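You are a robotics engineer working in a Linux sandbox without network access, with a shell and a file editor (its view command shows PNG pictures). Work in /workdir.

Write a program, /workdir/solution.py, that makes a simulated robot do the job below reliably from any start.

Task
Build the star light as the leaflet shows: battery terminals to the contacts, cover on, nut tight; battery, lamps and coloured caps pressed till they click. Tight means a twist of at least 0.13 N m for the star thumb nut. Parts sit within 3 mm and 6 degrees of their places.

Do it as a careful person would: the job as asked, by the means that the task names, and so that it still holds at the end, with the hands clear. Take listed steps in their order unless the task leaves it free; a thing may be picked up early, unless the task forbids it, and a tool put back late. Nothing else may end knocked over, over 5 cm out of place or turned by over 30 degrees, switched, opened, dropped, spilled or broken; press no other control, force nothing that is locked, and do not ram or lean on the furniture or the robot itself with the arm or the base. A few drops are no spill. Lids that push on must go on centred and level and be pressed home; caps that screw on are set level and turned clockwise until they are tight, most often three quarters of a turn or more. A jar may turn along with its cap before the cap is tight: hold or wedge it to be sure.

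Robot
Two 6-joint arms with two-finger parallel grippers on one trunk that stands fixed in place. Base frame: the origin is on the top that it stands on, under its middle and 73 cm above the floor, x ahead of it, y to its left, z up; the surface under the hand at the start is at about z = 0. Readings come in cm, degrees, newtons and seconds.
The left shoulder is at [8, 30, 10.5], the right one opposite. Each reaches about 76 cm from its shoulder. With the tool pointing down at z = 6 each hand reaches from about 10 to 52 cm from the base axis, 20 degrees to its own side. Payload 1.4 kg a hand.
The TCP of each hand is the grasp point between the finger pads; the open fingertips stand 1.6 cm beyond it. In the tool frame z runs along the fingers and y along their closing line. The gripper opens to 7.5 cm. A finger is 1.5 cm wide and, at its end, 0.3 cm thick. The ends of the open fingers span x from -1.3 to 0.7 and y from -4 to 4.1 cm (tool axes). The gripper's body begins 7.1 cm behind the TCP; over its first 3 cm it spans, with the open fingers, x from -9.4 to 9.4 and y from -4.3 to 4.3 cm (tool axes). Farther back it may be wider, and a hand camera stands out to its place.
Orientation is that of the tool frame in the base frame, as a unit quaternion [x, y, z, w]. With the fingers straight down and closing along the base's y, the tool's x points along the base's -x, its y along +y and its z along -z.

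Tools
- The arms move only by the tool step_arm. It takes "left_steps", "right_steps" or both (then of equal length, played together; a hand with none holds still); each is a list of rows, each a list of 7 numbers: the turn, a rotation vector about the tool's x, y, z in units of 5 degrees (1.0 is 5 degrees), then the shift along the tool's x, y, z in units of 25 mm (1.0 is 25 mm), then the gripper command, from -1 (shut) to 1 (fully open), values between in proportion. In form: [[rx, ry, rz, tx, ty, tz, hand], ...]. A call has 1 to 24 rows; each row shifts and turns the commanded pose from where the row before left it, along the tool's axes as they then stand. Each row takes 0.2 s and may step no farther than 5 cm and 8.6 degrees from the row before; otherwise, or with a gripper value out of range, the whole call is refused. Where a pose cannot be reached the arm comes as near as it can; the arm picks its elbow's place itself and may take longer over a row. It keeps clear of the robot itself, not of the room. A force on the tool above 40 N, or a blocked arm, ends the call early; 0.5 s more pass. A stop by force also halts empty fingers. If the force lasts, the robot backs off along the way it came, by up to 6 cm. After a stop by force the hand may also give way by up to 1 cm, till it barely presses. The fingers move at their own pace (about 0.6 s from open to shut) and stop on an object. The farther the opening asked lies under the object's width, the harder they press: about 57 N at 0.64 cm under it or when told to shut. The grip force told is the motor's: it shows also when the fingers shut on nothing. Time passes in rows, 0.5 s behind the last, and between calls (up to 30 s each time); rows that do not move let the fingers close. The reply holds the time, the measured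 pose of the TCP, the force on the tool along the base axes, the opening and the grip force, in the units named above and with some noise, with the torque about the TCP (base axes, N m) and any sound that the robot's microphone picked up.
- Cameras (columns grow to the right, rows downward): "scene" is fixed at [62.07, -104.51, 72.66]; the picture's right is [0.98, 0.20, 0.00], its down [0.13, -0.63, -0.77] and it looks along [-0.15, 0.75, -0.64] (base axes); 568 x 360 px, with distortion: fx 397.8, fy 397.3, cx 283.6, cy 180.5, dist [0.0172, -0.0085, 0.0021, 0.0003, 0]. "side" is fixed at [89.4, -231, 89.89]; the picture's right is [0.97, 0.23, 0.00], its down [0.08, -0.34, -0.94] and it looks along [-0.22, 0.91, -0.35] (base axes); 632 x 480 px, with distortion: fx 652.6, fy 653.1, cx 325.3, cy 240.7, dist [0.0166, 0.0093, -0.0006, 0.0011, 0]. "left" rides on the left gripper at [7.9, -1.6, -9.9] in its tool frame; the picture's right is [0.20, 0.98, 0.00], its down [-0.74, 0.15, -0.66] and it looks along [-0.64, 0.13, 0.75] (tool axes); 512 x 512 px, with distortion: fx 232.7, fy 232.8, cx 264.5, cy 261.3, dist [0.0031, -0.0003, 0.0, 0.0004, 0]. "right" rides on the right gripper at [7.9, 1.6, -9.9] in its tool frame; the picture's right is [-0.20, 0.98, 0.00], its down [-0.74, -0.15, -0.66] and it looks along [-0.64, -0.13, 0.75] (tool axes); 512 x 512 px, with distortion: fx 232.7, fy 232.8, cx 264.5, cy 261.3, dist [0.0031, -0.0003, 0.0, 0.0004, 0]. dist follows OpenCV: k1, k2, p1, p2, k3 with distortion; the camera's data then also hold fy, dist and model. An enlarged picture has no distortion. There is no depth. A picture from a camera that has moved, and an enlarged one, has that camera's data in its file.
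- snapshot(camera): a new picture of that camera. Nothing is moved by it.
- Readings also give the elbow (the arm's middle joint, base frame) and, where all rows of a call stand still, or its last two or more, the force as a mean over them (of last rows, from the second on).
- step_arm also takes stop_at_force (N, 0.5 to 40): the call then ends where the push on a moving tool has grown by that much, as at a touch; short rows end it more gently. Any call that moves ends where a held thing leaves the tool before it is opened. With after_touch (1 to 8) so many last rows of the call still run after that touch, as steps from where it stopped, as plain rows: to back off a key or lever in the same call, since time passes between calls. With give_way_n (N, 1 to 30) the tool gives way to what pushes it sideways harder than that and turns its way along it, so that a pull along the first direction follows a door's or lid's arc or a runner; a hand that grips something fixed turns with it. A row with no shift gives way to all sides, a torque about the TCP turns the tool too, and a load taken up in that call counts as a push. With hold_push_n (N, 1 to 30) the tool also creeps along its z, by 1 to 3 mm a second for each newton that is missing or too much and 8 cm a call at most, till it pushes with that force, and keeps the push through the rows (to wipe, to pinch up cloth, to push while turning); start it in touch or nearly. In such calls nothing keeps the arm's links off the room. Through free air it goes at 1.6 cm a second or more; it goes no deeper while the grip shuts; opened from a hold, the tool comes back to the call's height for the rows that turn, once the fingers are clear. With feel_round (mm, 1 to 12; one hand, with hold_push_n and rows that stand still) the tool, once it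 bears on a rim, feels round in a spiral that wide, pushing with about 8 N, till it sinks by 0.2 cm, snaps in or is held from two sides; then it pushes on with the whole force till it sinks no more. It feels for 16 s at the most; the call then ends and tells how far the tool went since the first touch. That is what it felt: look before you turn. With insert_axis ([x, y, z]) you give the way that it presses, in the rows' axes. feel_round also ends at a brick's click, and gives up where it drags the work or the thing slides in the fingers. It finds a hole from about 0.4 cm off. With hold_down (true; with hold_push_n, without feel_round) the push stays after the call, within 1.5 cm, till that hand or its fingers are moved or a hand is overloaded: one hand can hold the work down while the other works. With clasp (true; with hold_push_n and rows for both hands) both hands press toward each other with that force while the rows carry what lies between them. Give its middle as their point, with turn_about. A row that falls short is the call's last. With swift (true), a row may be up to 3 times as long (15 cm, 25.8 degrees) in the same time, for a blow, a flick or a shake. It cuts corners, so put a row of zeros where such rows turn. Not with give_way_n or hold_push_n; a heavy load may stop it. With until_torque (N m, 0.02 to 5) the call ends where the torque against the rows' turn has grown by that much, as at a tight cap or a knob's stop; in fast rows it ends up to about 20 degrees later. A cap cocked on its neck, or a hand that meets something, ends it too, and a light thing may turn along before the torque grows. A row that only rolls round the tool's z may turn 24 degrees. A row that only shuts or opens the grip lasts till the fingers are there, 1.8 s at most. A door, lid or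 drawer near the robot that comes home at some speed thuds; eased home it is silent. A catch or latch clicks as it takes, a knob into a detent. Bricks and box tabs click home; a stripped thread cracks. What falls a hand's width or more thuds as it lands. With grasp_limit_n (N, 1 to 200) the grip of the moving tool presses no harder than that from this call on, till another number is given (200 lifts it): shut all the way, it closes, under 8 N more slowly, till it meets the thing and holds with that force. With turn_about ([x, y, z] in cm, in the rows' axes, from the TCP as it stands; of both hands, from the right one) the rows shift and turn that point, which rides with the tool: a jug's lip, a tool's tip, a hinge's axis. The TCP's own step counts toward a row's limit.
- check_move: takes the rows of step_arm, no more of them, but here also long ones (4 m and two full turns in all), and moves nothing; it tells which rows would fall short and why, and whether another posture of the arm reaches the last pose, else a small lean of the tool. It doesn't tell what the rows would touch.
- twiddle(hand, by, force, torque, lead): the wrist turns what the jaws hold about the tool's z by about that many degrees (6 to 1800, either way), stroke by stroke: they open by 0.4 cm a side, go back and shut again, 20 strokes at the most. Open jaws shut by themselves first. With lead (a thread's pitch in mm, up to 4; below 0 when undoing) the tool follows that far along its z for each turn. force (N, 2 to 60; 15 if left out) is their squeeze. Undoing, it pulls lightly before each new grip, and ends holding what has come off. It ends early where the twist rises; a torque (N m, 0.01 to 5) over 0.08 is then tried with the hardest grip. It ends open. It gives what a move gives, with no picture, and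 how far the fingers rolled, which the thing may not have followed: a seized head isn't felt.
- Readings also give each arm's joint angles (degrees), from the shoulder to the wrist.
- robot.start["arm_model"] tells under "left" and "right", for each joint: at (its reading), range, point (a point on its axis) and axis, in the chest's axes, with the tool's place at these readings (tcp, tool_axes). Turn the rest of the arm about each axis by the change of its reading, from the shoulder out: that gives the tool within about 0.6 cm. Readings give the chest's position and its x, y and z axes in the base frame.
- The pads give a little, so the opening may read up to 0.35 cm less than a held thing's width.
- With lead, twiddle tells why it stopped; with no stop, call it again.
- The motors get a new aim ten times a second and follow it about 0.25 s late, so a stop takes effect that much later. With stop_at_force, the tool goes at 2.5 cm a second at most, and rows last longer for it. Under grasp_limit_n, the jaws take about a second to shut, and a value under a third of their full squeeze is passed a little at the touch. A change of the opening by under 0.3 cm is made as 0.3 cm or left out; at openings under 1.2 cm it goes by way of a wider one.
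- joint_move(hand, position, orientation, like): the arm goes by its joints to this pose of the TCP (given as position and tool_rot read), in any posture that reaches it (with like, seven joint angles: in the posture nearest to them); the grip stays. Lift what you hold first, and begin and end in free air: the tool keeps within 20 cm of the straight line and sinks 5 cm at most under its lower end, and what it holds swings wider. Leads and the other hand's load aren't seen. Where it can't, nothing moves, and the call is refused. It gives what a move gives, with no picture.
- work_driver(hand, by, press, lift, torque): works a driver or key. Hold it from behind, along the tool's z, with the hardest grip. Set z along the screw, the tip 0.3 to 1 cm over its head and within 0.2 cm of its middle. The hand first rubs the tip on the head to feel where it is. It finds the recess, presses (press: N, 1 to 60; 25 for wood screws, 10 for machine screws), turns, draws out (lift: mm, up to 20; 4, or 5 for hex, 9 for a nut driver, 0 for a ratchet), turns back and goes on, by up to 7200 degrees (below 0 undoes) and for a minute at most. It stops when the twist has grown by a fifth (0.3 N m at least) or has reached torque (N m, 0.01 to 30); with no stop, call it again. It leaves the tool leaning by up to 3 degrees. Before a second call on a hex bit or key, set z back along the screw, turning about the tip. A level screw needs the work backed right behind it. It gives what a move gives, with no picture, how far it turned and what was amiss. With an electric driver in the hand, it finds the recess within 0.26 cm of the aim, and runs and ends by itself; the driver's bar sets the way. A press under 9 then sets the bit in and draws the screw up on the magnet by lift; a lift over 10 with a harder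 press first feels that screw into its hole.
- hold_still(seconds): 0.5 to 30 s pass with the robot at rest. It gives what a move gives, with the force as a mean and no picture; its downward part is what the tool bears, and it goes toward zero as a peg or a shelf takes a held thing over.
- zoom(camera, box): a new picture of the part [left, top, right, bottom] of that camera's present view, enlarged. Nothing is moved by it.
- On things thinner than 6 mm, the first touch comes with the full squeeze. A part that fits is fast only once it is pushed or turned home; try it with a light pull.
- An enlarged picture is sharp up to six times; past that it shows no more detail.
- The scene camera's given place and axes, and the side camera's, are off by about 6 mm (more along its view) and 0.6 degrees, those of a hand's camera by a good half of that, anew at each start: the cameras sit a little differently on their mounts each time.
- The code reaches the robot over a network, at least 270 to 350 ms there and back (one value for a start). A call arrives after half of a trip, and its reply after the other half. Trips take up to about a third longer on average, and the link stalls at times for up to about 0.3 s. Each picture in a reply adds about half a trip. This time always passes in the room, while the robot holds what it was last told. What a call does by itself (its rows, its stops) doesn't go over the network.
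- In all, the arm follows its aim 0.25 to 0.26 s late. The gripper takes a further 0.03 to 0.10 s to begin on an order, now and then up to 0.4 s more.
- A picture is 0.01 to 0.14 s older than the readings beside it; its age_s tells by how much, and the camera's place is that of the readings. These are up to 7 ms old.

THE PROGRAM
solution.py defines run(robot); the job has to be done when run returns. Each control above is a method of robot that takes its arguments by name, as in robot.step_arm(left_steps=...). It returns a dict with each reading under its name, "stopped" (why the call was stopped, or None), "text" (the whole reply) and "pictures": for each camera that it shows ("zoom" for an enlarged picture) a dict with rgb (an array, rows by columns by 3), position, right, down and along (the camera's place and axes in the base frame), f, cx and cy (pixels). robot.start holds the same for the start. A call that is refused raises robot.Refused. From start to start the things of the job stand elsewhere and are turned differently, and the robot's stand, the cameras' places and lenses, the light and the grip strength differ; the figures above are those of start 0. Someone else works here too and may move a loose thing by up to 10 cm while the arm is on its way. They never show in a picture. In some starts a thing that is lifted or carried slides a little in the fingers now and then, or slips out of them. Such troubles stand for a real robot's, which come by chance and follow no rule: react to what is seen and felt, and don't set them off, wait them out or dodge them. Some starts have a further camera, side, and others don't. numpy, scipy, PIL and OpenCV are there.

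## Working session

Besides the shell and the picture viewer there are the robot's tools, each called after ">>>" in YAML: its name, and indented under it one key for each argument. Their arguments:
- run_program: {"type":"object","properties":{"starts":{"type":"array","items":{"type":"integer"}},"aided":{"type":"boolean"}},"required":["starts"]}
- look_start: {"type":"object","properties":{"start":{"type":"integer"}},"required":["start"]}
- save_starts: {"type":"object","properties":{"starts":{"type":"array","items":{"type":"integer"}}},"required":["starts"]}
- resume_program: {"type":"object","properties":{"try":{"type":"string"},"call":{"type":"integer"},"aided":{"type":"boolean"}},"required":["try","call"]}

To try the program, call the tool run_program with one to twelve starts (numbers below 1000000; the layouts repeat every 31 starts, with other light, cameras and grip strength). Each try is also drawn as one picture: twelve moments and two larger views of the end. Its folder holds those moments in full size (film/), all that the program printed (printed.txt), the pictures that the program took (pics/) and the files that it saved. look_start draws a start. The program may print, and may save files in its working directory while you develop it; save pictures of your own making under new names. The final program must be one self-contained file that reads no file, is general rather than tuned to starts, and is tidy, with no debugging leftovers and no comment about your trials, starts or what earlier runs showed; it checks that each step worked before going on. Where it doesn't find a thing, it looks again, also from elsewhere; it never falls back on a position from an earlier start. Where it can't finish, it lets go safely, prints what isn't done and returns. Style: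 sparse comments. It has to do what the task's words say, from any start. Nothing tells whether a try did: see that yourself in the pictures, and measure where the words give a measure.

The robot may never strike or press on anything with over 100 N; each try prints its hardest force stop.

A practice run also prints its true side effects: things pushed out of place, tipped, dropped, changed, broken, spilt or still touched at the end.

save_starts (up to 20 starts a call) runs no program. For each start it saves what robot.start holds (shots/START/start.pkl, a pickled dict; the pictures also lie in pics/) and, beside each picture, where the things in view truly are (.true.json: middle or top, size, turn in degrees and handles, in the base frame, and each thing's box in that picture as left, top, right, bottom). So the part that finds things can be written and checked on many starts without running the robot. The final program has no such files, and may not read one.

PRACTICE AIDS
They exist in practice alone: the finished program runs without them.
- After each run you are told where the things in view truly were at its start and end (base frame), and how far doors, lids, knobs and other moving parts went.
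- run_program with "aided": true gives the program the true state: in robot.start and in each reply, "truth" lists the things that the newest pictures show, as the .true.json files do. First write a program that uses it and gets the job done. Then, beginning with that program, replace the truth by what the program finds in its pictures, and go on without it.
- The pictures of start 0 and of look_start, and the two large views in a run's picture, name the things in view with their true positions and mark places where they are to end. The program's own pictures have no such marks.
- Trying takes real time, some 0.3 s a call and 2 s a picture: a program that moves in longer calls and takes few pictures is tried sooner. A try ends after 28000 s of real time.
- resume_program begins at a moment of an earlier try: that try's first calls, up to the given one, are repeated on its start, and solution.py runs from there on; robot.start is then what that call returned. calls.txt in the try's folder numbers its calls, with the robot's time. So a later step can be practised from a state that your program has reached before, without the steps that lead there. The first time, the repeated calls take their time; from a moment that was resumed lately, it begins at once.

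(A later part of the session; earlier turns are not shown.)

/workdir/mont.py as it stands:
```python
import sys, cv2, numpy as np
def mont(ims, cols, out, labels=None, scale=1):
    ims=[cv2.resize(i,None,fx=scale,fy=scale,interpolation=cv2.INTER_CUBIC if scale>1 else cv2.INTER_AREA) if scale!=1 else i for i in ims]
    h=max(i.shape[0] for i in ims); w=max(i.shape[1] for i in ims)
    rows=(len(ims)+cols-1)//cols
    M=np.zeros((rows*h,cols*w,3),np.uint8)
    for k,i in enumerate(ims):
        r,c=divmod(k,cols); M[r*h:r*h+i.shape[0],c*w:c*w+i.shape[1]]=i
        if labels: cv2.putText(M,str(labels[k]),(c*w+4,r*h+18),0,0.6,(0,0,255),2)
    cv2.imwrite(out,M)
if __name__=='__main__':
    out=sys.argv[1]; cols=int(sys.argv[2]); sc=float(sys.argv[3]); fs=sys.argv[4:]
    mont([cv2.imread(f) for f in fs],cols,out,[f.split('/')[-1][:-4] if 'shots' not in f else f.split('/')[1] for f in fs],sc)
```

>>> run_program:
  starts: [219,223,224,228,231,232,233,234,237,241,244,247]

```text
start 219: the program ran to its end; ended at 1508 s after 826 calls; force stops 0; side effects: none; picture: runs/046_start219/film.png
truly, at the start (base frame, cm): star battery cover middle [18.6, 3.2, 2.1], turned -34.0 degrees; block battery middle [26.7, -5.3, 1.8], turned -32.0 degrees; star thumb nut middle [32.0, -2.5, 1.6], turned 29.0 degrees; push-in lamp middle [24.0, 9.8, 1.7], turned -137.0 degrees; red lamp cap middle [68.1, -49.6, 1.9], turned -13.0 degrees; push-in lamp middle [14.5, -6.5, 1.7], turned -98.0 degrees; green lamp cap middle [73.9, -33.6, 2.8], turned -52.0 degrees; push-in lamp middle [31.3, 5.3, 1.7], turned -7.0 degrees; yellow lamp cap middle [65.8, -29.6, 2.8], turned -68.0 degrees; push-in lamp middle [29.3, 15.5, 1.7], turned -147.0 degrees; blue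 lamp cap middle [54.8, -49.4, 2.8], turned 169.0 degrees; push-in lamp middle [37.9, 14.3, 0.8], turned -130.0 degrees; pink lamp cap middle [66.8, -21.9, 2.8], turned -133.0 degrees; kraft party bag middle [46.3, 19.4, 5.9]; star light case middle [43.6, -17.2, 3.3], turned -45.0 degrees; star light kit board middle [43.3, -17.5, 1.1], turned -45.0 degrees
truly, at the end (base frame, cm): star battery cover middle [42.6, -18.2, 3.6], turned -44.0 degrees; block battery middle [42.1, -17.5, 3.4], turned -45.0 degrees; star thumb nut middle [44.7, -20.1, 5.5], turned -178.0 degrees; push-in lamp middle [41.4, -26.9, 4.2], turned -101.0 degrees; red lamp cap middle [48.9, -11.9, 4.8], turned -35.0 degrees; push-in lamp middle [34.1, -19.6, 4.2], turned 131.0 degrees; green lamp cap middle [50.6, -22.1, 4.8], turned 159.0 degrees; push-in lamp middle [48.9, -11.9, 4.2], turned -24.0 degrees; yellow lamp cap middle [41.4, -26.9, 4.8], turned 172.0 degrees; push-in lamp middle [38.7, -10.4, 4.2], turned -179.0 degrees; blue lamp cap middle [34.1, -19.6, 4.8], turned -145.0 degrees; push-in lamp middle [50.6, -22.1, 4.2], turned 13.0 degrees; pink lamp cap middle [38.7, -10.4, 4.8], turned 99.0 degrees; star light case middle [43.8, -17.1, 3.3], turned -44.0 degrees; star light kit board middle [43.4, -17.4, 1.1], turned -45.0 degrees; favour box middle [10.5, 58.3, 3.3], turned 50.0 degrees
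Setback: the pink cap has moved.
Setback: the pink cap slipped out.
The star light is built.

start 223: the program ran to its end; ended at 1641 s after 904 calls; force stops 0; side effects: none; picture: runs/046_start223/film.png
truly, at the start (base frame, cm): star battery cover middle [24.1, 7.0, 2.1], turned 116.0 degrees; block battery middle [13.3, -12.0, 1.4], turned 151.0 degrees; star thumb nut middle [25.0, -3.0, 1.6], turned 138.0 degrees; push-in lamp middle [12.6, -4.5, 1.7], turned -59.0 degrees; red lamp cap middle [63.3, -57.8, 1.9], turned 15.0 degrees; push-in lamp middle [25.0, 17.4, 0.8], turned -35.0 degrees; green lamp cap middle [71.2, -31.6, 2.8], turned -125.0 degrees; push-in lamp middle [20.7, -14.1, 1.7], turned -81.0 degrees; yellow lamp cap middle [65.6, -39.8, 2.8], turned 65.0 degrees; push-in lamp middle [31.3, 3.7, 1.7], turned -32.0 degrees; blue lamp cap middle [47.2, -41.3, 2.8], turned 32.0 degrees; push-in lamp middle [41.4, 11.5, 0.8], turned -175.0 degrees; pink lamp cap middle [61.3, -31.2, 2.8], turned -70.0 degrees; kraft party bag middle [45.6, 22.7, 6.2]; star light case middle [43.6, -17.2, 3.3], turned -45.0 degrees; star light kit board middle [43.3, -17.5, 1.1], turned -45.0 degrees
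truly, at the end (base frame, cm): star battery cover middle [42.6, -18.1, 3.6], turned -45.0 degrees; block battery middle [42.0, -17.6, 3.4], turned -45.0 degrees; star thumb nut middle [44.6, -20.2, 5.5], turned -89.0 degrees; push-in lamp middle [50.5, -22.2, 4.2], turned -50.0 degrees; red lamp cap middle [48.8, -12.0, 4.8], turned -96.0 degrees; push-in lamp middle [41.2, -26.9, 4.2], turned -37.0 degrees; green lamp cap middle [50.5, -22.2, 4.8], turned 166.0 degrees; push-in lamp middle [33.9, -19.7, 4.2], turned 133.0 degrees; yellow lamp cap middle [41.2, -26.9, 4.8], turned -173.0 degrees; push-in lamp middle [48.8, -12.0, 4.2], turned -8.0 degrees; blue lamp cap middle [33.9, -19.7, 4.8], turned 122.0 degrees; push-in lamp middle [38.6, -10.4, 4.2], turned 70.0 degrees; pink lamp cap middle [38.6, -10.4, 4.8], turned 36.0 degrees; star light case middle [43.7, -17.2, 3.3], turned -45.0 degrees; star light kit board middle [43.4, -17.5, 1.1], turned -45.0 degrees; favour jar lid middle [57.6, 8.1, 8.1], turned 135.0 degrees
The star light is built.

start 224: the program ran to its end; ended at 1588 s after 884 calls; force stops 0; side effects: none; picture: runs/046_start224/film.png
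truly, at the start (base frame, cm): star battery cover middle [20.0, 7.6, 2.0], turned -64.0 degrees; block battery middle [22.5, -4.2, 1.8], turned 49.0 degrees; star thumb nut middle [17.4, -12.6, 1.6], turned 95.0 degrees; push-in lamp middle [7.4, 0.8, 0.8], turned -49.0 degrees; red lamp cap middle [63.1, -45.4, 2.8], turned 158.0 degrees; push-in lamp middle [12.2, -8.4, 1.7], turned 126.0 degrees; green lamp cap middle [55.3, -33.3, 2.8], turned 83.0 degrees; push-in lamp middle [17.1, -3.8, 1.7], turned 59.0 degrees; yellow lamp cap middle [63.4, -32.8, 2.8], turned 121.0 degrees; push-in lamp middle [21.8, -10.5, 1.7], turned 30.0 degrees; blue lamp cap middle [70.9, -34.8, 2.8], turned 175.0 degrees; push-in lamp middle [26.1, 9.0, 1.7], turned -45.0 degrees; pink lamp cap middle [53.1, -43.2, 2.8], turned 29.0 degrees; star light case middle [43.6, -17.2, 3.3], turned -45.0 degrees; star light kit board middle [43.3, -17.5, 1.1], turned -45.0 degrees; kraft party bag middle [46.3, 19.4, 5.9]
truly, at the end (base frame, cm): star battery cover middle [42.6, -18.2, 3.6], turned -44.0 degrees; block battery middle [42.1, -17.6, 3.4], turned -45.0 degrees; star thumb nut middle [44.7, -20.2, 5.5], turned 108.0 degrees; push-in lamp middle [41.4, -26.9, 4.2], turned 175.0 degrees; red lamp cap middle [48.9, -12.0, 4.8], turned 128.0 degrees; push-in lamp middle [38.7, -10.4, 4.2], turned 145.0 degrees; green lamp cap middle [50.6, -22.2, 4.8], turned 176.0 degrees; push-in lamp middle [48.9, -12.0, 4.2], turned -19.0 degrees; yellow lamp cap middle [41.4, -26.9, 4.8], turned 162.0 degrees; push-in lamp middle [34.0, -19.6, 4.2], turned 129.0 degrees; blue lamp cap middle [34.0, -19.6, 4.8], turned -158.0 degrees; push-in lamp middle [50.6, -22.2, 4.2], turned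 172.0 degrees; pink lamp cap middle [38.7, -10.4, 4.8], turned 135.0 degrees; star light case middle [43.8, -17.1, 3.3], turned -45.0 degrees; star light kit board middle [43.4, -17.5, 1.1], turned -45.0 degrees; favour box middle [10.5, 58.1, 3.3], turned 50.0 degrees
The star light is built.

start 228: the program ran to its end; ended at 1613 s after 891 calls; force stops 0; side effects: none; picture: runs/046_start228/film.png
truly, at the start (base frame, cm): star battery cover middle [26.4, 1.6, 2.1], turned -45.0 degrees; block battery middle [18.1, 6.7, 1.5], turned 11.0 degrees; star thumb nut middle [32.8, 15.1, 1.6], turned -141.0 degrees; push-in lamp middle [13.2, 2.4, 0.8], turned 115.0 degrees; red lamp cap middle [73.9, -40.2, 2.3], turned -9.0 degrees; push-in lamp middle [17.0, -7.5, 1.7], turned 6.0 degrees; green lamp cap middle [48.4, -41.9, 2.8], turned 81.0 degrees; push-in lamp middle [40.5, 13.4, 0.8], turned -129.0 degrees; yellow lamp cap middle [62.7, -28.1, 2.8], turned -19.0 degrees; push-in lamp middle [29.9, -6.2, 1.7], turned -73.0 degrees; blue lamp cap middle [56.8, -41.1, 2.8], turned 111.0 degrees; push-in lamp middle [30.2, 3.7, 1.7], turned -55.0 degrees; pink lamp cap middle [58.3, -48.2, 2.8], turned -140.0 degrees; kraft party bag middle [45.8, 23.2, 6.5]; star light case middle [43.6, -17.2, 3.3], turned -45.0 degrees; star light kit board middle [43.3, -17.5, 1.1], turned -45.0 degrees
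truly, at the end (base frame, cm): star battery cover middle [42.5, -18.3, 3.6], turned -45.0 degrees; block battery middle [42.0, -17.6, 3.4], turned -44.0 degrees; star thumb nut middle [44.7, -20.2, 5.5], turned 15.0 degrees; push-in lamp middle [34.0, -19.7, 4.2], turned -78.0 degrees; red lamp cap middle [48.8, -12.0, 4.8], turned -6.0 degrees; push-in lamp middle [38.6, -10.4, 4.2], turned 110.0 degrees; green lamp cap middle [50.5, -22.2, 4.8], turned 174.0 degrees; push-in lamp middle [41.3, -26.9, 4.2], turned -82.0 degrees; yellow lamp cap middle [41.3, -26.9, 4.8], turned 176.0 degrees; blue lamp cap middle [34.0, -19.7, 4.8], turned 61.0 degrees; push-in lamp middle [50.5, -22.2, 4.2], turned -79.0 degrees; pink lamp cap middle [38.6, -10.4, 4.8], turned 46.0 degrees; star light case middle [43.7, -17.1, 3.3], turned -45.0 degrees; star light kit board middle [43.4, -17.4, 1.1], turned -45.0 degrees; favour box middle [10.5, 58.2, 3.3], turned 50.0 degrees; favour box middle [4.2, 51.6, 3.3], turned 42.0 degrees
The star light is built.

start 231: the program ran to its end; ended at 1643 s after 895 calls; force stops 1, the hardest at 40 N; side effects: none; picture: runs/046_start231/film.png
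truly, at the start (base frame, cm): star battery cover middle [19.9, 1.7, 2.1], turned -39.0 degrees; block battery middle [18.1, -11.0, 1.8], turned 114.0 degrees; star thumb nut middle [26.0, 4.0, 1.6], turned 88.0 degrees; push-in lamp middle [28.8, -1.9, 1.7], turned -71.0 degrees; red lamp cap middle [50.1, -46.0, 2.8], turned 138.0 degrees; push-in lamp middle [34.1, 16.2, 0.8], turned 9.0 degrees; green lamp cap middle [78.9, -42.9, 1.9], turned 68.0 degrees; push-in lamp middle [38.0, 7.4, 1.7], turned -142.0 degrees; yellow lamp cap middle [58.1, -43.5, 2.8], turned -141.0 degrees; push-in lamp middle [10.4, -2.7, 1.7], turned -64.0 degrees; blue lamp cap middle [69.1, -27.5, 2.8], turned 54.0 degrees; push-in lamp middle [60.5, -26.8, 1.7], turned -98.0 degrees; pink lamp cap middle [60.2, -57.6, 1.9], turned -2.0 degrees; kraft party bag middle [45.7, 23.1, 6.5]; favour jar lid middle [57.6, 8.1, 8.1], turned 135.0 degrees; favour jar middle [57.6, 8.1, 4.3], turned 135.0 degrees
truly, at the end (base frame, cm): star battery cover middle [42.4, -18.2, 3.6], turned -45.0 degrees; block battery middle [41.9, -17.6, 3.4], turned -45.0 degrees; star thumb nut middle [44.6, -20.2, 5.5], turned -135.0 degrees; push-in lamp middle [48.8, -12.0, 4.2], turned -63.0 degrees; red lamp cap middle [48.8, -12.0, 4.8], turned 106.0 degrees; push-in lamp middle [41.2, -26.9, 4.2], turned -130.0 degrees; green lamp cap middle [50.4, -22.2, 4.8], turned -30.0 degrees; yellow lamp cap middle [41.2, -26.9, 4.8], turned 170.0 degrees; push-in lamp middle [33.9, -19.6, 4.2], turned 122.0 degrees; blue lamp cap middle [33.9, -19.6, 4.8], turned -176.0 degrees; push-in lamp middle [50.4, -22.2, 4.2], turned -81.0 degrees; pink lamp cap middle [38.6, -10.4, 4.8], turned -165.0 degrees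; star light case middle [43.6, -17.2, 3.3], turned -45.0 degrees; star light kit board middle [43.4, -17.4, 1.1], turned -45.0 degrees; favour box middle [10.5, 58.2, 3.3], turned 50.0 degrees; favour box middle [4.2, 51.6, 3.3], turned 42.0 degrees
Setback: the red cap slipped out.
The star light is built.

start 232: the program ran to its end; ended at 1588 s after 894 calls; force stops 0; side effects: none; picture: runs/046_start232/film.png
truly, at the start (base frame, cm): star battery cover middle [25.4, 7.3, 2.1], turned -5.0 degrees; block battery middle [13.3, -5.1, 1.8], turned -104.0 degrees; star thumb nut middle [32.0, -1.1, 1.6], turned -69.0 degrees; push-in lamp middle [21.1, -5.7, 1.7], turned -14.0 degrees; red lamp cap middle [54.1, -48.9, 2.8], turned -59.0 degrees; push-in lamp middle [32.5, 14.5, 1.7], turned -54.0 degrees; green lamp cap middle [61.0, -19.6, 3.2], turned -45.0 degrees; push-in lamp middle [19.0, -9.3, 1.7], turned -117.0 degrees; yellow lamp cap middle [71.6, -35.0, 2.8], turned -92.0 degrees; push-in lamp middle [44.2, 11.2, 0.8], turned -132.0 degrees; blue lamp cap middle [53.9, -35.9, 2.8], turned 145.0 degrees; push-in lamp middle [35.6, 1.1, 1.7], turned -25.0 degrees; pink lamp cap middle [65.0, -36.6, 2.8], turned 47.0 degrees; star light case middle [43.6, -17.2, 3.3], turned -45.0 degrees; star light kit board middle [43.3, -17.5, 1.1], turned -45.0 degrees; kraft party bag middle [46.3, 19.4, 5.9]
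truly, at the end (base frame, cm): star battery cover middle [42.6, -18.2, 3.6], turned -44.0 degrees; block battery middle [42.0, -17.7, 3.4], turned -45.0 degrees; star thumb nut middle [44.6, -20.3, 5.5], turned 47.0 degrees; push-in lamp middle [48.8, -12.0, 4.2], turned 34.0 degrees; red lamp cap middle [48.8, -12.0, 4.8], turned 27.0 degrees; push-in lamp middle [38.6, -10.5, 4.2], turned 161.0 degrees; green lamp cap middle [50.5, -22.3, 4.8], turned 5.0 degrees; push-in lamp middle [50.5, -22.3, 4.2], turned 168.0 degrees; yellow lamp cap middle [41.3, -27.0, 4.8], turned 170.0 degrees; push-in lamp middle [41.3, -27.0, 4.2], turned -96.0 degrees; blue lamp cap middle [34.0, -19.7, 4.8], turned 34.0 degrees; push-in lamp middle [34.0, -19.7, 4.2], turned 146.0 degrees; pink lamp cap middle [38.6, -10.5, 4.8], turned 74.0 degrees; star light case middle [43.7, -17.2, 3.3], turned -45.0 degrees; star light kit board middle [43.4, -17.5, 1.1], turned -45.0 degrees; favour box middle [10.5, 58.1, 3.3], turned 50.0 degrees
truly, parts that move: car drawer slides from 0 (shut) to 375 (open) mm: 0 at the start, 0 to 0 on the way, 0 at the end
Setback: stopped on the way: stopped in row 9 (right hand): the held thing left the tool; the commanded pose is now the measured one.
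The star light is built.

start 233: the program ran to its end; ended at 1031 s after 468 calls; force stops 0; side effects: none; picture: runs/046_start233/film.png
truly, at the start (base frame, cm): star battery cover middle [16.6, -14.4, 1.9], turned 43.0 degrees; block battery middle [22.1, -5.2, 1.8], turned 168.0 degrees; star thumb nut middle [18.1, 3.0, 1.6], turned -168.0 degrees; push-in lamp middle [11.4, -7.2, 1.7], turned -8.0 degrees; red lamp cap middle [70.4, -48.5, 1.9], turned 4.0 degrees; push-in lamp middle [41.3, 12.7, 0.8], turned -153.0 degrees; green lamp cap middle [61.0, -19.6, 3.2], turned -45.0 degrees; push-in lamp middle [26.4, 11.5, 1.7], turned 32.0 degrees; yellow lamp cap middle [60.8, -32.1, 2.8], turned 155.0 degrees; push-in lamp middle [24.5, 5.0, 1.7], turned 21.0 degrees; blue lamp cap middle [72.2, -27.5, 2.8], turned -157.0 degrees; push-in lamp middle [21.4, 8.0, 1.7], turned -129.0 degrees; pink lamp cap middle [54.5, -49.3, 2.8], turned -179.0 degrees; star light case middle [43.6, -17.2, 3.3], turned -45.0 degrees; star light kit board middle [43.3, -17.5, 1.1], turned -45.0 degrees; kraft party bag middle [46.3, 19.4, 5.9]
truly, at the end (base frame, cm): star battery cover middle [16.5, -14.4, 1.9], turned 43.0 degrees; block battery middle [26.7, -9.7, 1.8], turned 136.0 degrees; star thumb nut middle [18.1, 3.0, 1.6], turned -168.0 degrees; push-in lamp middle [11.5, -7.2, 1.7], turned -9.0 degrees; red lamp cap middle [70.4, -48.5, 1.9], turned 4.0 degrees; push-in lamp middle [41.3, 12.7, 0.8], turned -153.0 degrees; green lamp cap middle [61.0, -19.6, 3.2], turned -45.0 degrees; push-in lamp middle [26.5, 11.5, 1.7], turned 25.0 degrees; yellow lamp cap middle [60.8, -32.1, 2.8], turned 155.0 degrees; push-in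 lamp middle [24.6, 5.0, 1.7], turned 17.0 degrees; blue lamp cap middle [72.2, -27.5, 2.8], turned -157.0 degrees; push-in lamp middle [21.4, 7.9, 1.7], turned -134.0 degrees; pink lamp cap middle [54.5, -49.3, 2.8], turned -179.0 degrees; star light case middle [43.6, -17.2, 3.3], turned -45.0 degrees; star light kit board middle [43.3, -17.5, 1.1], turned -45.0 degrees; favour box middle [10.5, 58.1, 3.3], turned 50.0 degrees
Stopped: the battery could not be brought to its place.
Not fitted: battery, cover, nut, lamp, lamp, lamp, lamp, lamp, red cap, green cap, yellow cap, blue cap, pink cap.

start 234: the program ran to its end; ended at 1483 s after 825 calls; force stops 0; side effects: none; picture: runs/046_start234/film.png
truly, at the start (base frame, cm): star battery cover middle [23.8, -7.8, 2.1], turned -162.0 degrees; block battery middle [4.2, -14.1, 1.8], turned -78.0 degrees; star thumb nut middle [14.4, -6.3, 1.6], turned -164.0 degrees; push-in lamp middle [23.5, 7.5, 1.7], turned 52.0 degrees; red lamp cap middle [40.6, -49.1, 2.8], turned -91.0 degrees; push-in lamp middle [34.3, 3.0, 0.8], turned -65.0 degrees; green lamp cap middle [64.7, -41.7, 2.8], turned -113.0 degrees; push-in lamp middle [8.1, -5.6, 1.7], turned -104.0 degrees; yellow lamp cap middle [53.9, -45.9, 2.8], turned -89.0 degrees; push-in lamp middle [15.5, -11.9, 1.7], turned -74.0 degrees; blue lamp cap middle [68.6, -36.4, 2.8], turned -40.0 degrees; push-in lamp middle [8.9, -17.9, 1.7], turned 60.0 degrees; pink lamp cap middle [52.3, -35.6, 2.8], turned -135.0 degrees; kraft party bag middle [39.2, 12.4, 5.9]; favour jar lid middle [50.6, 1.1, 8.1], turned 135.0 degrees; favour jar middle [50.6, 1.1, 4.3], turned 135.0 degrees
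truly, at the end (base frame, cm): star battery cover middle [35.6, -25.2, 3.6], turned -45.0 degrees; block battery middle [35.1, -24.7, 3.4], turned -44.0 degrees; star thumb nut middle [37.7, -27.3, 5.5], turned -28.0 degrees; push-in lamp middle [43.6, -29.2, 4.2], turned -166.0 degrees; red lamp cap middle [41.9, -19.0, 4.8], turned 28.0 degrees; push-in lamp middle [41.9, -19.0, 4.2], turned -180.0 degrees; green lamp cap middle [43.6, -29.2, 4.8], turned 175.0 degrees; push-in lamp middle [31.6, -17.5, 4.2], turned 116.0 degrees; yellow lamp cap middle [34.4, -34.0, 4.8], turned 164.0 degrees; push-in lamp middle [27.0, -26.7, 4.2], turned -109.0 degrees; blue lamp cap middle [27.0, -26.7, 4.8], turned 28.0 degrees; push-in lamp middle [34.4, -34.0, 4.2], turned -176.0 degrees; pink lamp cap middle [31.6, -17.5, 4.8], turned 67.0 degrees; star light case middle [36.8, -24.2, 3.3], turned -45.0 degrees; star light kit board middle [36.3, -24.5, 1.1], turned -45.0 degrees; favour box middle [3.0, 51.4, 3.3], turned 48.0 degrees
The star light is built.

start 237: the program ran to its end; ended at 1355 s after 714 calls; force stops 0; side effects: none; picture: runs/046_start237/film.png
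truly, at the start (base frame, cm): star battery cover middle [21.1, -2.7, 2.1], turned -69.0 degrees; block battery middle [21.3, 9.9, 1.5], turned -57.0 degrees; star thumb nut middle [19.9, -12.8, 1.6], turned -132.0 degrees; push-in lamp middle [14.4, -10.2, 1.7], turned -61.0 degrees; red lamp cap middle [64.4, -28.8, 2.8], turned 166.0 degrees; push-in lamp middle [26.6, 10.4, 1.7], turned -55.0 degrees; green lamp cap middle [75.0, -45.9, 1.9], turned 48.0 degrees; push-in lamp middle [29.9, -4.4, 1.7], turned 28.0 degrees; yellow lamp cap middle [72.9, -32.6, 2.8], turned -81.0 degrees; push-in lamp middle [6.4, 0.1, 0.8], turned 156.0 degrees; blue lamp cap middle [56.5, -43.3, 2.8], turned -61.0 degrees; push-in lamp middle [17.6, -7.4, 1.7], turned -22.0 degrees; pink lamp cap middle [48.5, -42.3, 2.8], turned 161.0 degrees; kraft party bag middle [43.9, 21.3, 6.4]; star light case middle [43.6, -17.2, 3.3], turned -45.0 degrees; star light kit board middle [43.3, -17.5, 1.1], turned -45.0 degrees
truly, at the end (base frame, cm): star battery cover middle [42.6, -18.4, 3.6], turned -45.0 degrees; block battery middle [41.9, -17.6, 3.4], turned -45.0 degrees; star thumb nut middle [44.6, -20.2, 5.5], turned -130.0 degrees; push-in lamp middle [50.4, -22.2, 4.2], turned -80.0 degrees; red lamp cap middle [64.5, -28.8, 2.8], turned 166.0 degrees; push-in lamp middle [33.9, -19.6, 4.2], turned -77.0 degrees; green lamp cap middle [75.0, -45.9, 1.9], turned 48.0 degrees; push-in lamp middle [48.8, -12.0, 4.2], turned -70.0 degrees; yellow lamp cap middle [72.9, -32.6, 2.8], turned -81.0 degrees; push-in lamp middle [6.4, 0.1, 0.8], turned 156.0 degrees; blue lamp cap middle [56.5, -43.3, 2.8], turned -60.0 degrees; push-in lamp middle [38.6, -10.4, 4.2], turned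 161.0 degrees; pink lamp cap middle [48.5, -42.3, 2.8], turned 161.0 degrees; star light case middle [43.6, -17.2, 3.3], turned -45.0 degrees; star light kit board middle [43.4, -17.5, 1.1], turned -45.0 degrees; favour jar lid middle [57.6, 8.1, 8.1], turned 135.0 degrees
Setback: the battery is not home.
Setback: the battery is not home.
Setback: the battery did not click.
Setback: the lamp is not home.
Setback: the fingers did not get down to the lamp.
Setback: no grip on the lamp.
Setback: no grip on the lamp.
Setback: no grip on the lamp.
Setback: no grip on the lamp.
Setback: no grip on the lamp.
Setback: no grip on the lamp.
Setback: no grip on the lamp.
Setback: no grip on the lamp.
Setback: no grip on the lamp.
Setback: no grip on the lamp.
Setback: no grip on the lamp.
Setback: no grip on the lamp.
Setback: no grip on the lamp.
Setback: no grip on the lamp.
Stopped: no grip on the lamp.
Not fitted: lamp, red cap, green cap, yellow cap, blue cap, pink cap.

start 241: the program ran to its end; ended at 1814 s after 1000 calls; force stops 0; side effects: none; picture: runs/046_start241/film.png
truly, at the start (base frame, cm): star battery cover middle [15.4, -10.9, 2.1], turned 39.0 degrees; block battery middle [22.0, -6.0, 1.8], turned 156.0 degrees; star thumb nut middle [10.5, -6.9, 1.6], turned 130.0 degrees; push-in lamp middle [22.7, 9.1, 1.7], turned -130.0 degrees; red lamp cap middle [66.4, -24.2, 2.8], turned 36.0 degrees; push-in lamp middle [41.8, 6.4, 1.7], turned 104.0 degrees; green lamp cap middle [63.2, -55.7, 1.9], turned 133.0 degrees; push-in lamp middle [32.8, 12.5, 1.7], turned 68.0 degrees; yellow lamp cap middle [73.0, -27.2, 2.8], turned -25.0 degrees; push-in lamp middle [19.0, 1.8, 1.7], turned -59.0 degrees; blue lamp cap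 middle [74.5, -44.9, 1.9], turned 33.0 degrees; push-in lamp middle [32.7, -39.3, 0.8], turned -129.0 degrees; pink lamp cap middle [59.7, -29.3, 2.8], turned 75.0 degrees; kraft party bag middle [45.7, 22.6, 6.7]; star light case middle [43.6, -17.2, 3.3], turned -45.0 degrees; star light kit board middle [43.3, -17.5, 1.1], turned -45.0 degrees
truly, at the end (base frame, cm): star battery cover middle [42.6, -18.2, 3.6], turned -44.0 degrees; block battery middle [42.0, -17.5, 3.4], turned -45.0 degrees; star thumb nut middle [44.7, -20.1, 5.5], turned -76.0 degrees; red lamp cap middle [48.9, -11.9, 4.8], turned 109.0 degrees; push-in lamp middle [34.0, -19.6, 4.2], turned 74.0 degrees; green lamp cap middle [50.6, -22.1, 4.8], turned -61.0 degrees; push-in lamp middle [41.4, -26.9, 4.2], turned 160.0 degrees; yellow lamp cap middle [41.4, -26.9, 4.8], turned 161.0 degrees; push-in lamp middle [48.9, -11.9, 4.2], turned -50.0 degrees; blue lamp cap middle [34.0, -19.6, 4.8], turned 160.0 degrees; push-in lamp middle [38.6, -10.4, 4.2], turned 36.0 degrees; pink lamp cap middle [38.6, -10.4, 4.8], turned 37.0 degrees; star light case middle [43.8, -17.1, 3.3], turned -45.0 degrees; star light kit board middle [43.4, -17.4, 1.1], turned -45.0 degrees; favour box middle [10.5, 58.4, 3.3], turned 49.0 degrees; favour box middle [4.2, 51.9, 3.3], turned 42.0 degrees
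truly, parts that move: car drawer slides from 0 (shut) to 375 (open) mm: 0 at the start, 0 to 0 on the way, 0 at the end
Setback: the blue cap slipped out.
The star light is built.

start 244: the program ran to its end; ended at 1650 s after 873 calls; force stops 0; side effects: none; picture: runs/046_start244/film.png
truly, at the start (base frame, cm): star battery cover middle [22.8, -5.0, 2.1], turned 50.0 degrees; block battery middle [17.5, -12.7, 1.8], turned 46.0 degrees; star thumb nut middle [16.0, -8.9, 1.6], turned 45.0 degrees; push-in lamp middle [33.3, 10.3, 0.8], turned 58.0 degrees; red lamp cap middle [57.6, -47.7, 2.8], turned 101.0 degrees; push-in lamp middle [21.1, 5.4, 1.7], turned -67.0 degrees; green lamp cap middle [65.3, -42.9, 2.8], turned 35.0 degrees; push-in lamp middle [19.1, 12.0, 0.8], turned -33.0 degrees; yellow lamp cap middle [48.6, -49.1, 2.8], turned -157.0 degrees; push-in lamp middle [37.6, 2.1, 1.7], turned 179.0 degrees; blue lamp cap middle [61.0, -26.4, 2.8], turned -144.0 degrees; push-in lamp middle [30.1, 16.6, 0.8], turned -110.0 degrees; pink lamp cap middle [57.8, -37.1, 2.8], turned 111.0 degrees; kraft party bag middle [42.8, 15.9, 5.9]; favour jar lid middle [54.1, 4.6, 8.1], turned 135.0 degrees; favour jar middle [54.1, 4.6, 4.3], turned 135.0 degrees
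truly, at the end (base frame, cm): star battery cover middle [39.0, -21.8, 3.6], turned -45.0 degrees; block battery middle [38.5, -21.2, 3.4], turned -45.0 degrees; star thumb nut middle [41.1, -23.8, 5.5], turned -166.0 degrees; push-in lamp middle [35.1, -14.0, 4.2], turned -130.0 degrees; red lamp cap middle [45.3, -15.5, 4.8], turned 106.0 degrees; push-in lamp middle [45.3, -15.5, 4.2], turned -71.0 degrees; green lamp cap middle [47.0, -25.8, 4.8], turned 106.0 degrees; push-in lamp middle [47.0, -25.8, 4.2], turned -20.0 degrees; yellow lamp cap middle [37.8, -30.5, 4.8], turned 175.0 degrees; push-in lamp middle [30.4, -23.2, 4.2], turned 101.0 degrees; blue lamp cap middle [30.4, -23.2, 4.8], turned 154.0 degrees; push-in lamp middle [37.8, -30.5, 4.2], turned -176.0 degrees; pink lamp cap middle [35.1, -14.0, 4.8], turned 43.0 degrees; star light case middle [40.2, -20.7, 3.3], turned -45.0 degrees; star light kit board middle [39.8, -21.0, 1.1], turned -45.0 degrees; favour box middle [6.8, 54.6, 3.3], turned 47.0 degrees
The star light is built.

start 247: the program ran to its end; ended at 1118 s after 501 calls; force stops 0; side effects: none; picture: runs/046_start247/film.png
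truly, at the start (base frame, cm): star battery cover middle [17.7, 5.9, 2.0], turned 145.0 degrees; block battery middle [32.6, 1.8, 1.8], turned 119.0 degrees; star thumb nut middle [29.3, 7.1, 1.6], turned -58.0 degrees; push-in lamp middle [40.5, 4.8, 1.7], turned -167.0 degrees; red lamp cap middle [61.0, -39.0, 2.8], turned 111.0 degrees; push-in lamp middle [23.7, 15.3, 0.8], turned 130.0 degrees; green lamp cap middle [60.3, -29.7, 2.8], turned 172.0 degrees; push-in lamp middle [31.8, 14.2, 1.7], turned -65.0 degrees; yellow lamp cap middle [58.9, -55.9, 1.9], turned 102.0 degrees; push-in lamp middle [25.5, 3.1, 1.7], turned -85.0 degrees; blue lamp cap middle [48.9, -44.7, 2.8], turned -58.0 degrees; push-in lamp middle [18.4, -2.8, 1.7], turned -98.0 degrees; pink lamp cap middle [74.0, -32.8, 2.8], turned 146.0 degrees; kraft party bag middle [44.7, 22.7, 5.9]; star light case middle [43.6, -17.2, 3.3], turned -45.0 degrees; star light kit board middle [43.3, -17.5, 1.1], turned -45.0 degrees
truly, at the end (base frame, cm): star battery cover middle [17.7, 5.9, 1.9], turned 145.0 degrees; block battery middle [26.0, -10.0, 1.8], turned 115.0 degrees; star thumb nut middle [29.3, 7.1, 1.6], turned -58.0 degrees; push-in lamp middle [40.5, 4.8, 1.7], turned -167.0 degrees; red lamp cap middle [61.0, -39.0, 2.8], turned 111.0 degrees; push-in lamp middle [23.7, 15.3, 0.8], turned 130.0 degrees; green lamp cap middle [60.3, -29.7, 2.8], turned 172.0 degrees; push-in lamp middle [31.8, 14.2, 1.7], turned -65.0 degrees; yellow lamp cap middle [58.9, -55.9, 1.9], turned 102.0 degrees; push-in lamp middle [25.5, 3.1, 1.7], turned -85.0 degrees; blue lamp cap middle [48.9, -44.7, 2.8], turned -58.0 degrees; push-in lamp middle [18.5, -2.8, 1.7], turned -98.0 degrees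; pink lamp cap middle [74.0, -32.8, 2.8], turned 145.0 degrees; star light case middle [43.6, -17.2, 3.3], turned -45.0 degrees; star light kit board middle [43.3, -17.5, 1.1], turned -45.0 degrees; favour box middle [10.5, 58.1, 3.3], turned 50.0 degrees
Stopped: the battery could not be brought to its place.
Not fitted: battery, cover, nut, lamp, lamp, lamp, lamp, lamp, red cap, green cap, yellow cap, blue cap, pink cap.
```

```bash
cd /workdir; F='lower\|  dip \|CHECKP\|fingers'; ./L 046_start233 "" 190 | grep -v "$F" | head -34; echo; ./L 046_start247 "" 190 | grep -v "$F" | head -24
```

```text
[47 111s] CHOOSE battery [12.22]
[51 135s] cand nut [-22.73 -4.21 1.59] nut 0.34 0
[52 135s] confirm battery 0.48 0.41 [-0.13 -0.27 0. 0.32 -0.02 -0.23] [-25.29 -5.97 1.75] [-0. 0.01 -1. ]
[52 135s] plan battery 12.1 open 4.21 width 2.61 False tool z [ 0. -0. -1.] y [ 0.54 -0.84 0. ] [-0.13 -0.27 0. 0.61 -0.03 -0.42]
[56 145s] at grip [-0.05 0.06 -0.01] [-0.89 0.17 0.28] [-0.2 -0.6 2.7]
[57 147s] closed 2.5 2.61 33.9 [-0.06 0.12 -0.11]
[58 148s] set down battery 39.1 [-19. -5. 1.76] [ 0. 0. -1.] [ 0. 0. -1.] [ 0. 0. -1.]
[63 166s] CHOOSE battery [14.84]
[67 170s] confirm lamp 0.54 0.55 [-0.06 -0.26 -0.29 -0.55 -0.01 0.01] [-22.48 21.04 0.83] [-1. 0. -0.01]
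[68 170s] cand nut [-15.87 -4.9 1.59] nut 0.32 0
[69 170s] confirm battery 0.44 0.51 [ 0.05 -0.03 0.01 0.41 -0.03 0.61] [-18.95 -4.97 1.75] [-0. -0.01 -1. ]
[69 170s] plan battery 15.1 open 4.21 width 2.61 False tool z [-0. 0.02 -1. ] y [-0.01 -1. -0.02] [ 0.04 0.01 0.03 1.13 -0.13 0.76]
[76 186s] at grip [ 0.06 -0.22 0.09] [-0.5 0.09 0.21] [0.5 2.5 0. ]
[77 188s] closed 2.5 2.61 33.3 [ 0.07 -0.05 0.07]
[78 189s] set down battery 39.0 [-19. -5. 1.76] [ 0. 0. -1.] [ 0. -0. -1.] [-0. 0. -1.]
[83 208s] CHOOSE battery [17.83]
[87 211s] confirm lamp 0.54 0.56 [-0.03 0.16 0.21 -0.7 0.03 0. ] [-22.71 20.95 0.81] [-1. 0. -0.01]
[88 211s] cand nut [-16.03 -4.88 1.59] nut 0.33 0
[89 211s] confirm battery 0.5 0.42 [-0.11 -0.05 0.01 0.38 -0.03 0.72] [-19.11 -4.95 1.76] [-0. -0.01 -1. ]
[89 211s] plan battery 18.1 open 4.21 width 2.61 False tool z [-0. 0.02 -1. ] y [-0.01 -1. -0.02] [-0.12 -0.01 0.02 1.03 -0.11 0.85]
[94 225s] at grip [-0.01 -0.04 0.1 ] [-0.29 0.03 -0.46] [ 0. -1.2 1.8]
[95 227s] closed 2.5 2.61 31.1 [-0. 0.01 -0.03]
[96 228s] set down battery 39.0 [-19. -5. 1.76] [ 0. 0. -1.] [-0. -0. -1.] [ 0. 0. -1.]
[101 246s] CHOOSE battery [20.84]
[105 249s] confirm lamp 0.53 0.55 [-0.03 -0.13 -0.16 -0.04 0. 0.01] [-22.54 21.03 0.81] [-1. 0. -0.]
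[106 249s] cand nut [-15.74 -5.05 1.59] nut 0.32 0
[107 249s] confirm battery 0.43 0.51 [ 0.15 0.08 0.01 0.38 -0.04 0.35] [-18.85 -5.08 1.75] [-0. -0.01 -1. ]
[107 249s] plan battery 21.2 open 4.21 width 2.61 False tool z [-0. 0.02 -1. ] y [-0.01 -1. -0.02] [ 0.16 0.13 0.03 1.12 -0.14 0.48]
[111 262s] at grip [-0.02 -0.01 -0.05] [-0.03 0. -0.24] [-0.1 -0.2 2. ]
[112 263s] closed 2.5 2.61 33.9 [-0.01 0.04 -0.13]
[113 265s] set down battery 39.0 [-19. -5. 1.76] [ 0. 0. -1.] [-0. 0. -1.] [ 0. 0. -1.]
[118 282s] CHOOSE battery [23.83]
[122 285s] confirm lamp 0.53 0.54 [ 0. 0.05 0.06 -0.29 0.03 0. ] [-22.61 21.01 0.77] [-1. 0. -0.]
[123 285s] cand nut [-15.87 -5.13 1.59] nut 0.33 0

[55 159s] CHOOSE battery [1.43]
[59 178s] confirm battery 0.0 0.01 [0. 0. 0. 0. 0. 0.] [-21.2 7.15 1.72] [ 0.02 -0.01 1. ]
[60 178s] confirm lamp 0.56 0.56 [ 0.12 0.04 -0.1 -0.55 0.05 0.01] [-36.89 10.43 0.65] [-1. 0. 0.01]
[61 178s] cand nut [-21.86 2.17 1.59] battery 0.63 1
[62 178s] confirm battery 0.51 0.52 [-0.01 -0.01 0. -0.12 -0. -0.09] [-25.04 2.58 1.76] [ 0. 0. -1.]
[62 178s] plan battery 15.9 open 4.21 width 2.61 False tool z [-0.5 0.04 -0.87] y [-0.1 -1. 0.01] [ -1.71 5.24 0.19 -3.15 -28.97 -8.94]
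[66 195s] cand nut [-21.87 2.62 1.59] nut 0.24 0
[67 195s] confirm battery 0.43 0.44 [-0.36 -0.25 -0.02 0.03 0.12 0.07] [-25.37 2.87 1.77] [ 0. 0.01 -1. ]
[67 195s] plan battery 12.9 open 4.21 width 2.61 False tool z [-0.49 0.05 -0.87] y [-0.1 -0.99 0. ] [-0.35 -0.26 0.02 0.33 0.17 0.33]
[71 206s] at grip [-0.03 0.01 -0.01] [ 0.16 -0.17 -0.74] [0.3 0. 0.6]
[72 208s] closed 2.5 2.61 33.1 [-0.06 -0.01 -0.13]
[73 209s] set down battery 39.3 [-19. -5. 1.76] [ 0. 0. -1.] [-0.48 0.17 -0.86] [ 0. 0. -1.]
[78 228s] CHOOSE battery [14.84]
[82 232s] confirm lamp 0.57 0.55 [ 0.12 0.03 -0.14 -0.51 0.16 -0.01] [-27.07 3.19 1.57] [-1. -0. -0.01]
[83 232s] confirm lamp 0.55 0.55 [ 0.15 -0. -0. 0.12 -0.12 -0.01] [-36.89 10.44 0.62] [-1. 0. 0.]
[84 232s] cand nut [-15.75 -6.23 1.59] nut 0.32 1
[85 232s] confirm battery 0.37 0.5 [ 0.28 0.05 0.01 -0.01 -0.06 0.83] [-18.76 -5.14 1.75] [-0. 0. -1.]
[85 232s] plan battery 15.0 open 4.21 width 2.61 False tool z [-0.24 0.1 -0.97] y [-0.36 -0.93 -0.01] [ 0.27 0.08 -0.04 0.77 -0.13 1.14]
[89 246s] at grip [ 0.01 0.07 -0. ] [-0.55 0.34 0.02] [-1.3 -0.3 2.7]
[90 248s] closed 2.49 2.61 32.9 [ 0.08 0.16 -0.1 ]
[91 249s] set down battery 39.1 [-19. -5. 1.76] [ 0. 0. -1.] [-0.24 0.09 -0.97] [ 0. 0. -1.]
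[96 266s] CHOOSE battery [17.8]
[100 269s] confirm lamp 0.63 0.67 [ 0.01 0.11 -0.07 0.44 0.07 0.03] [-26.93 3.17 1.68] [-1. -0. -0.02]
[101 269s] confirm lamp 0.55 0.57 [ 0.15 0.06 -0.07 0.47 -0.13 -0.01] [-36.83 10.5 0.62] [-1. 0. 0.01]
```

```bash
cd /workdir; grep -h "battery" runs/046_start233/log.txt | head -6 | sed 's/  */ /g' | cut -c1-170; grep -h "battery" runs/046_start247/log.txt | head -4 | sed 's/  */ /g' | cut -c1-170; python3 mont.py m.png 4 0.7 runs/046_start233/d0052_confirm.jpg runs/046_start233/d0069_confirm.jpg runs/046_start247/d0062_confirm.jpg runs/046_start247/d0085_confirm.jpg; sed -n '/^def likeness/,/^def /p' src/c_vision.py; sed -n '/^def misfit/,/^def /p' src/c_vision.py; grep -n "BAND" src/*.py
```

```text
[23 47s] survey [ 68.39 14.39 70.36 80.18 89.91 -74.13] ['battery', 'cover', 'nut', 'lamp', 'lamp', 'lamp', 'lamp', 'lamp', 'red cap', 'green cap', 'yellow cap', 'blue ca
[24 47s] cand nut [-22.21 -4.61 1.59] battery 0.74 1
[47 111s] CHOOSE battery [12.22]
[52 135s] confirm battery 0.48 0.41 [-0.13 -0.27 0. 0.32 -0.02 -0.23] [-25.29 -5.97 1.75] [-0. 0.01 -1. ]
[52 135s] plan battery 12.1 open 4.21 width 2.61 False tool z [ 0. -0. -1.] y [ 0.54 -0.84 0. ] [-0.13 -0.27 0. 0.61 -0.03 -0.42]
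[58 148s] set down battery 39.1 [-19. -5. 1.76] [ 0. 0. -1.] [ 0. 0. -1.] [ 0. 0. -1.]
[27 58s] survey [ 15.39 9.98 101.12 80.57 56.67 57.77] ['battery', 'cover', 'nut', 'lamp', 'lamp', 'lamp', 'lamp', 'lamp', 'red cap', 'green cap', 'yellow cap', 'blue cap
[29 58s] cand nut [-19.73 7.15 1.59] battery 0.6 1
[53 159s] confirm battery 0.34 0.64 [ 1.87 -0.05 0.02 0.63 179.42 -0.04] [-21.19 7.15 1.74] [ 0.01 -0. 1. ]
[55 159s] CHOOSE battery [1.43]
def likeness(body, view, others):
    """The share of a body that is in sight, and how well the colours on and round it bear it out."""
    corners = view.project(apply(body.T, body.points))
    low, high = corners.min(0), corners.max(0)
    pixels = low + grid(*[np.linspace(-0.2, 1.2, 30)] * 2).T * (high - low)
    rays, eye = view.rays(pixels), view.T[:3, 3]
    own, colour, depth = cast([body], eye, rays)
    _, behind, other_depth = cast(others + view.hand, eye, rays)
    shown = view.inside(pixels, 1) & ~np.isnan(behind[:, 0])
    on, off = shown & (own >= 0) & (depth < other_depth), shown & (own < 0)
    if on.sum() < 15:
        return 0.0, 0.0
    seen = np.zeros((len(pixels), 3))
    seen[shown] = tone(view.colours(pixels[shown]))
    as_ground = misfit(seen, np.nan_to_num(behind), 0.8, 1.25)
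    as_body, as_main = misfit(seen, colour), misfit(seen, np.median(colour[on], axis=0), 0.7)
    agree = np.where(as_body < as_ground, np.exp(-(as_body / 0.08) ** 2), 0)[on].sum()
    spill = ((as_main < 0.6 * as_ground) & (as_main < 0.05))[off].sum()
    expected, found = ((c - c.mean(0)) @ OPPONENT.T * (1, 1, 1.5) for c in (colour[on], view.colours(pixels[on])))
    pattern = ((expected * found).mean() + 3) / ((expected ** 2).mean() + 3)
    return on.sum() / (own >= 0).sum(), agree / (on.sum() + spill) * np.clip(0.3 + 1.4 * pattern, 0.3, 1)


def mat_colours(view):
def misfit(tones, colour, palest=0.45, deepest=1.6):
    """How far some tones lie from a colour that gloss may pale and shade may deepen."""
    own = tone(colour)
    hue = own[..., :2]
    depth = np.clip((tones[..., :2] * hue).sum(-1) / ((hue * hue).sum(-1) + 1e-6), palest, deepest)
    return np.hypot(norm(tones[..., :2] - depth[..., None] * hue), tones[..., 2] - own[..., 2])


def cast(bodies, origin, rays):
src/b_models.py:7:TEAL, NAVY, BAND = (77, 172, 172), (45, 105, 148), (210, 180, 65)
src/b_models.py:114:    return [Solid(block, NAVY), Solid(band, BAND)] + studs
```

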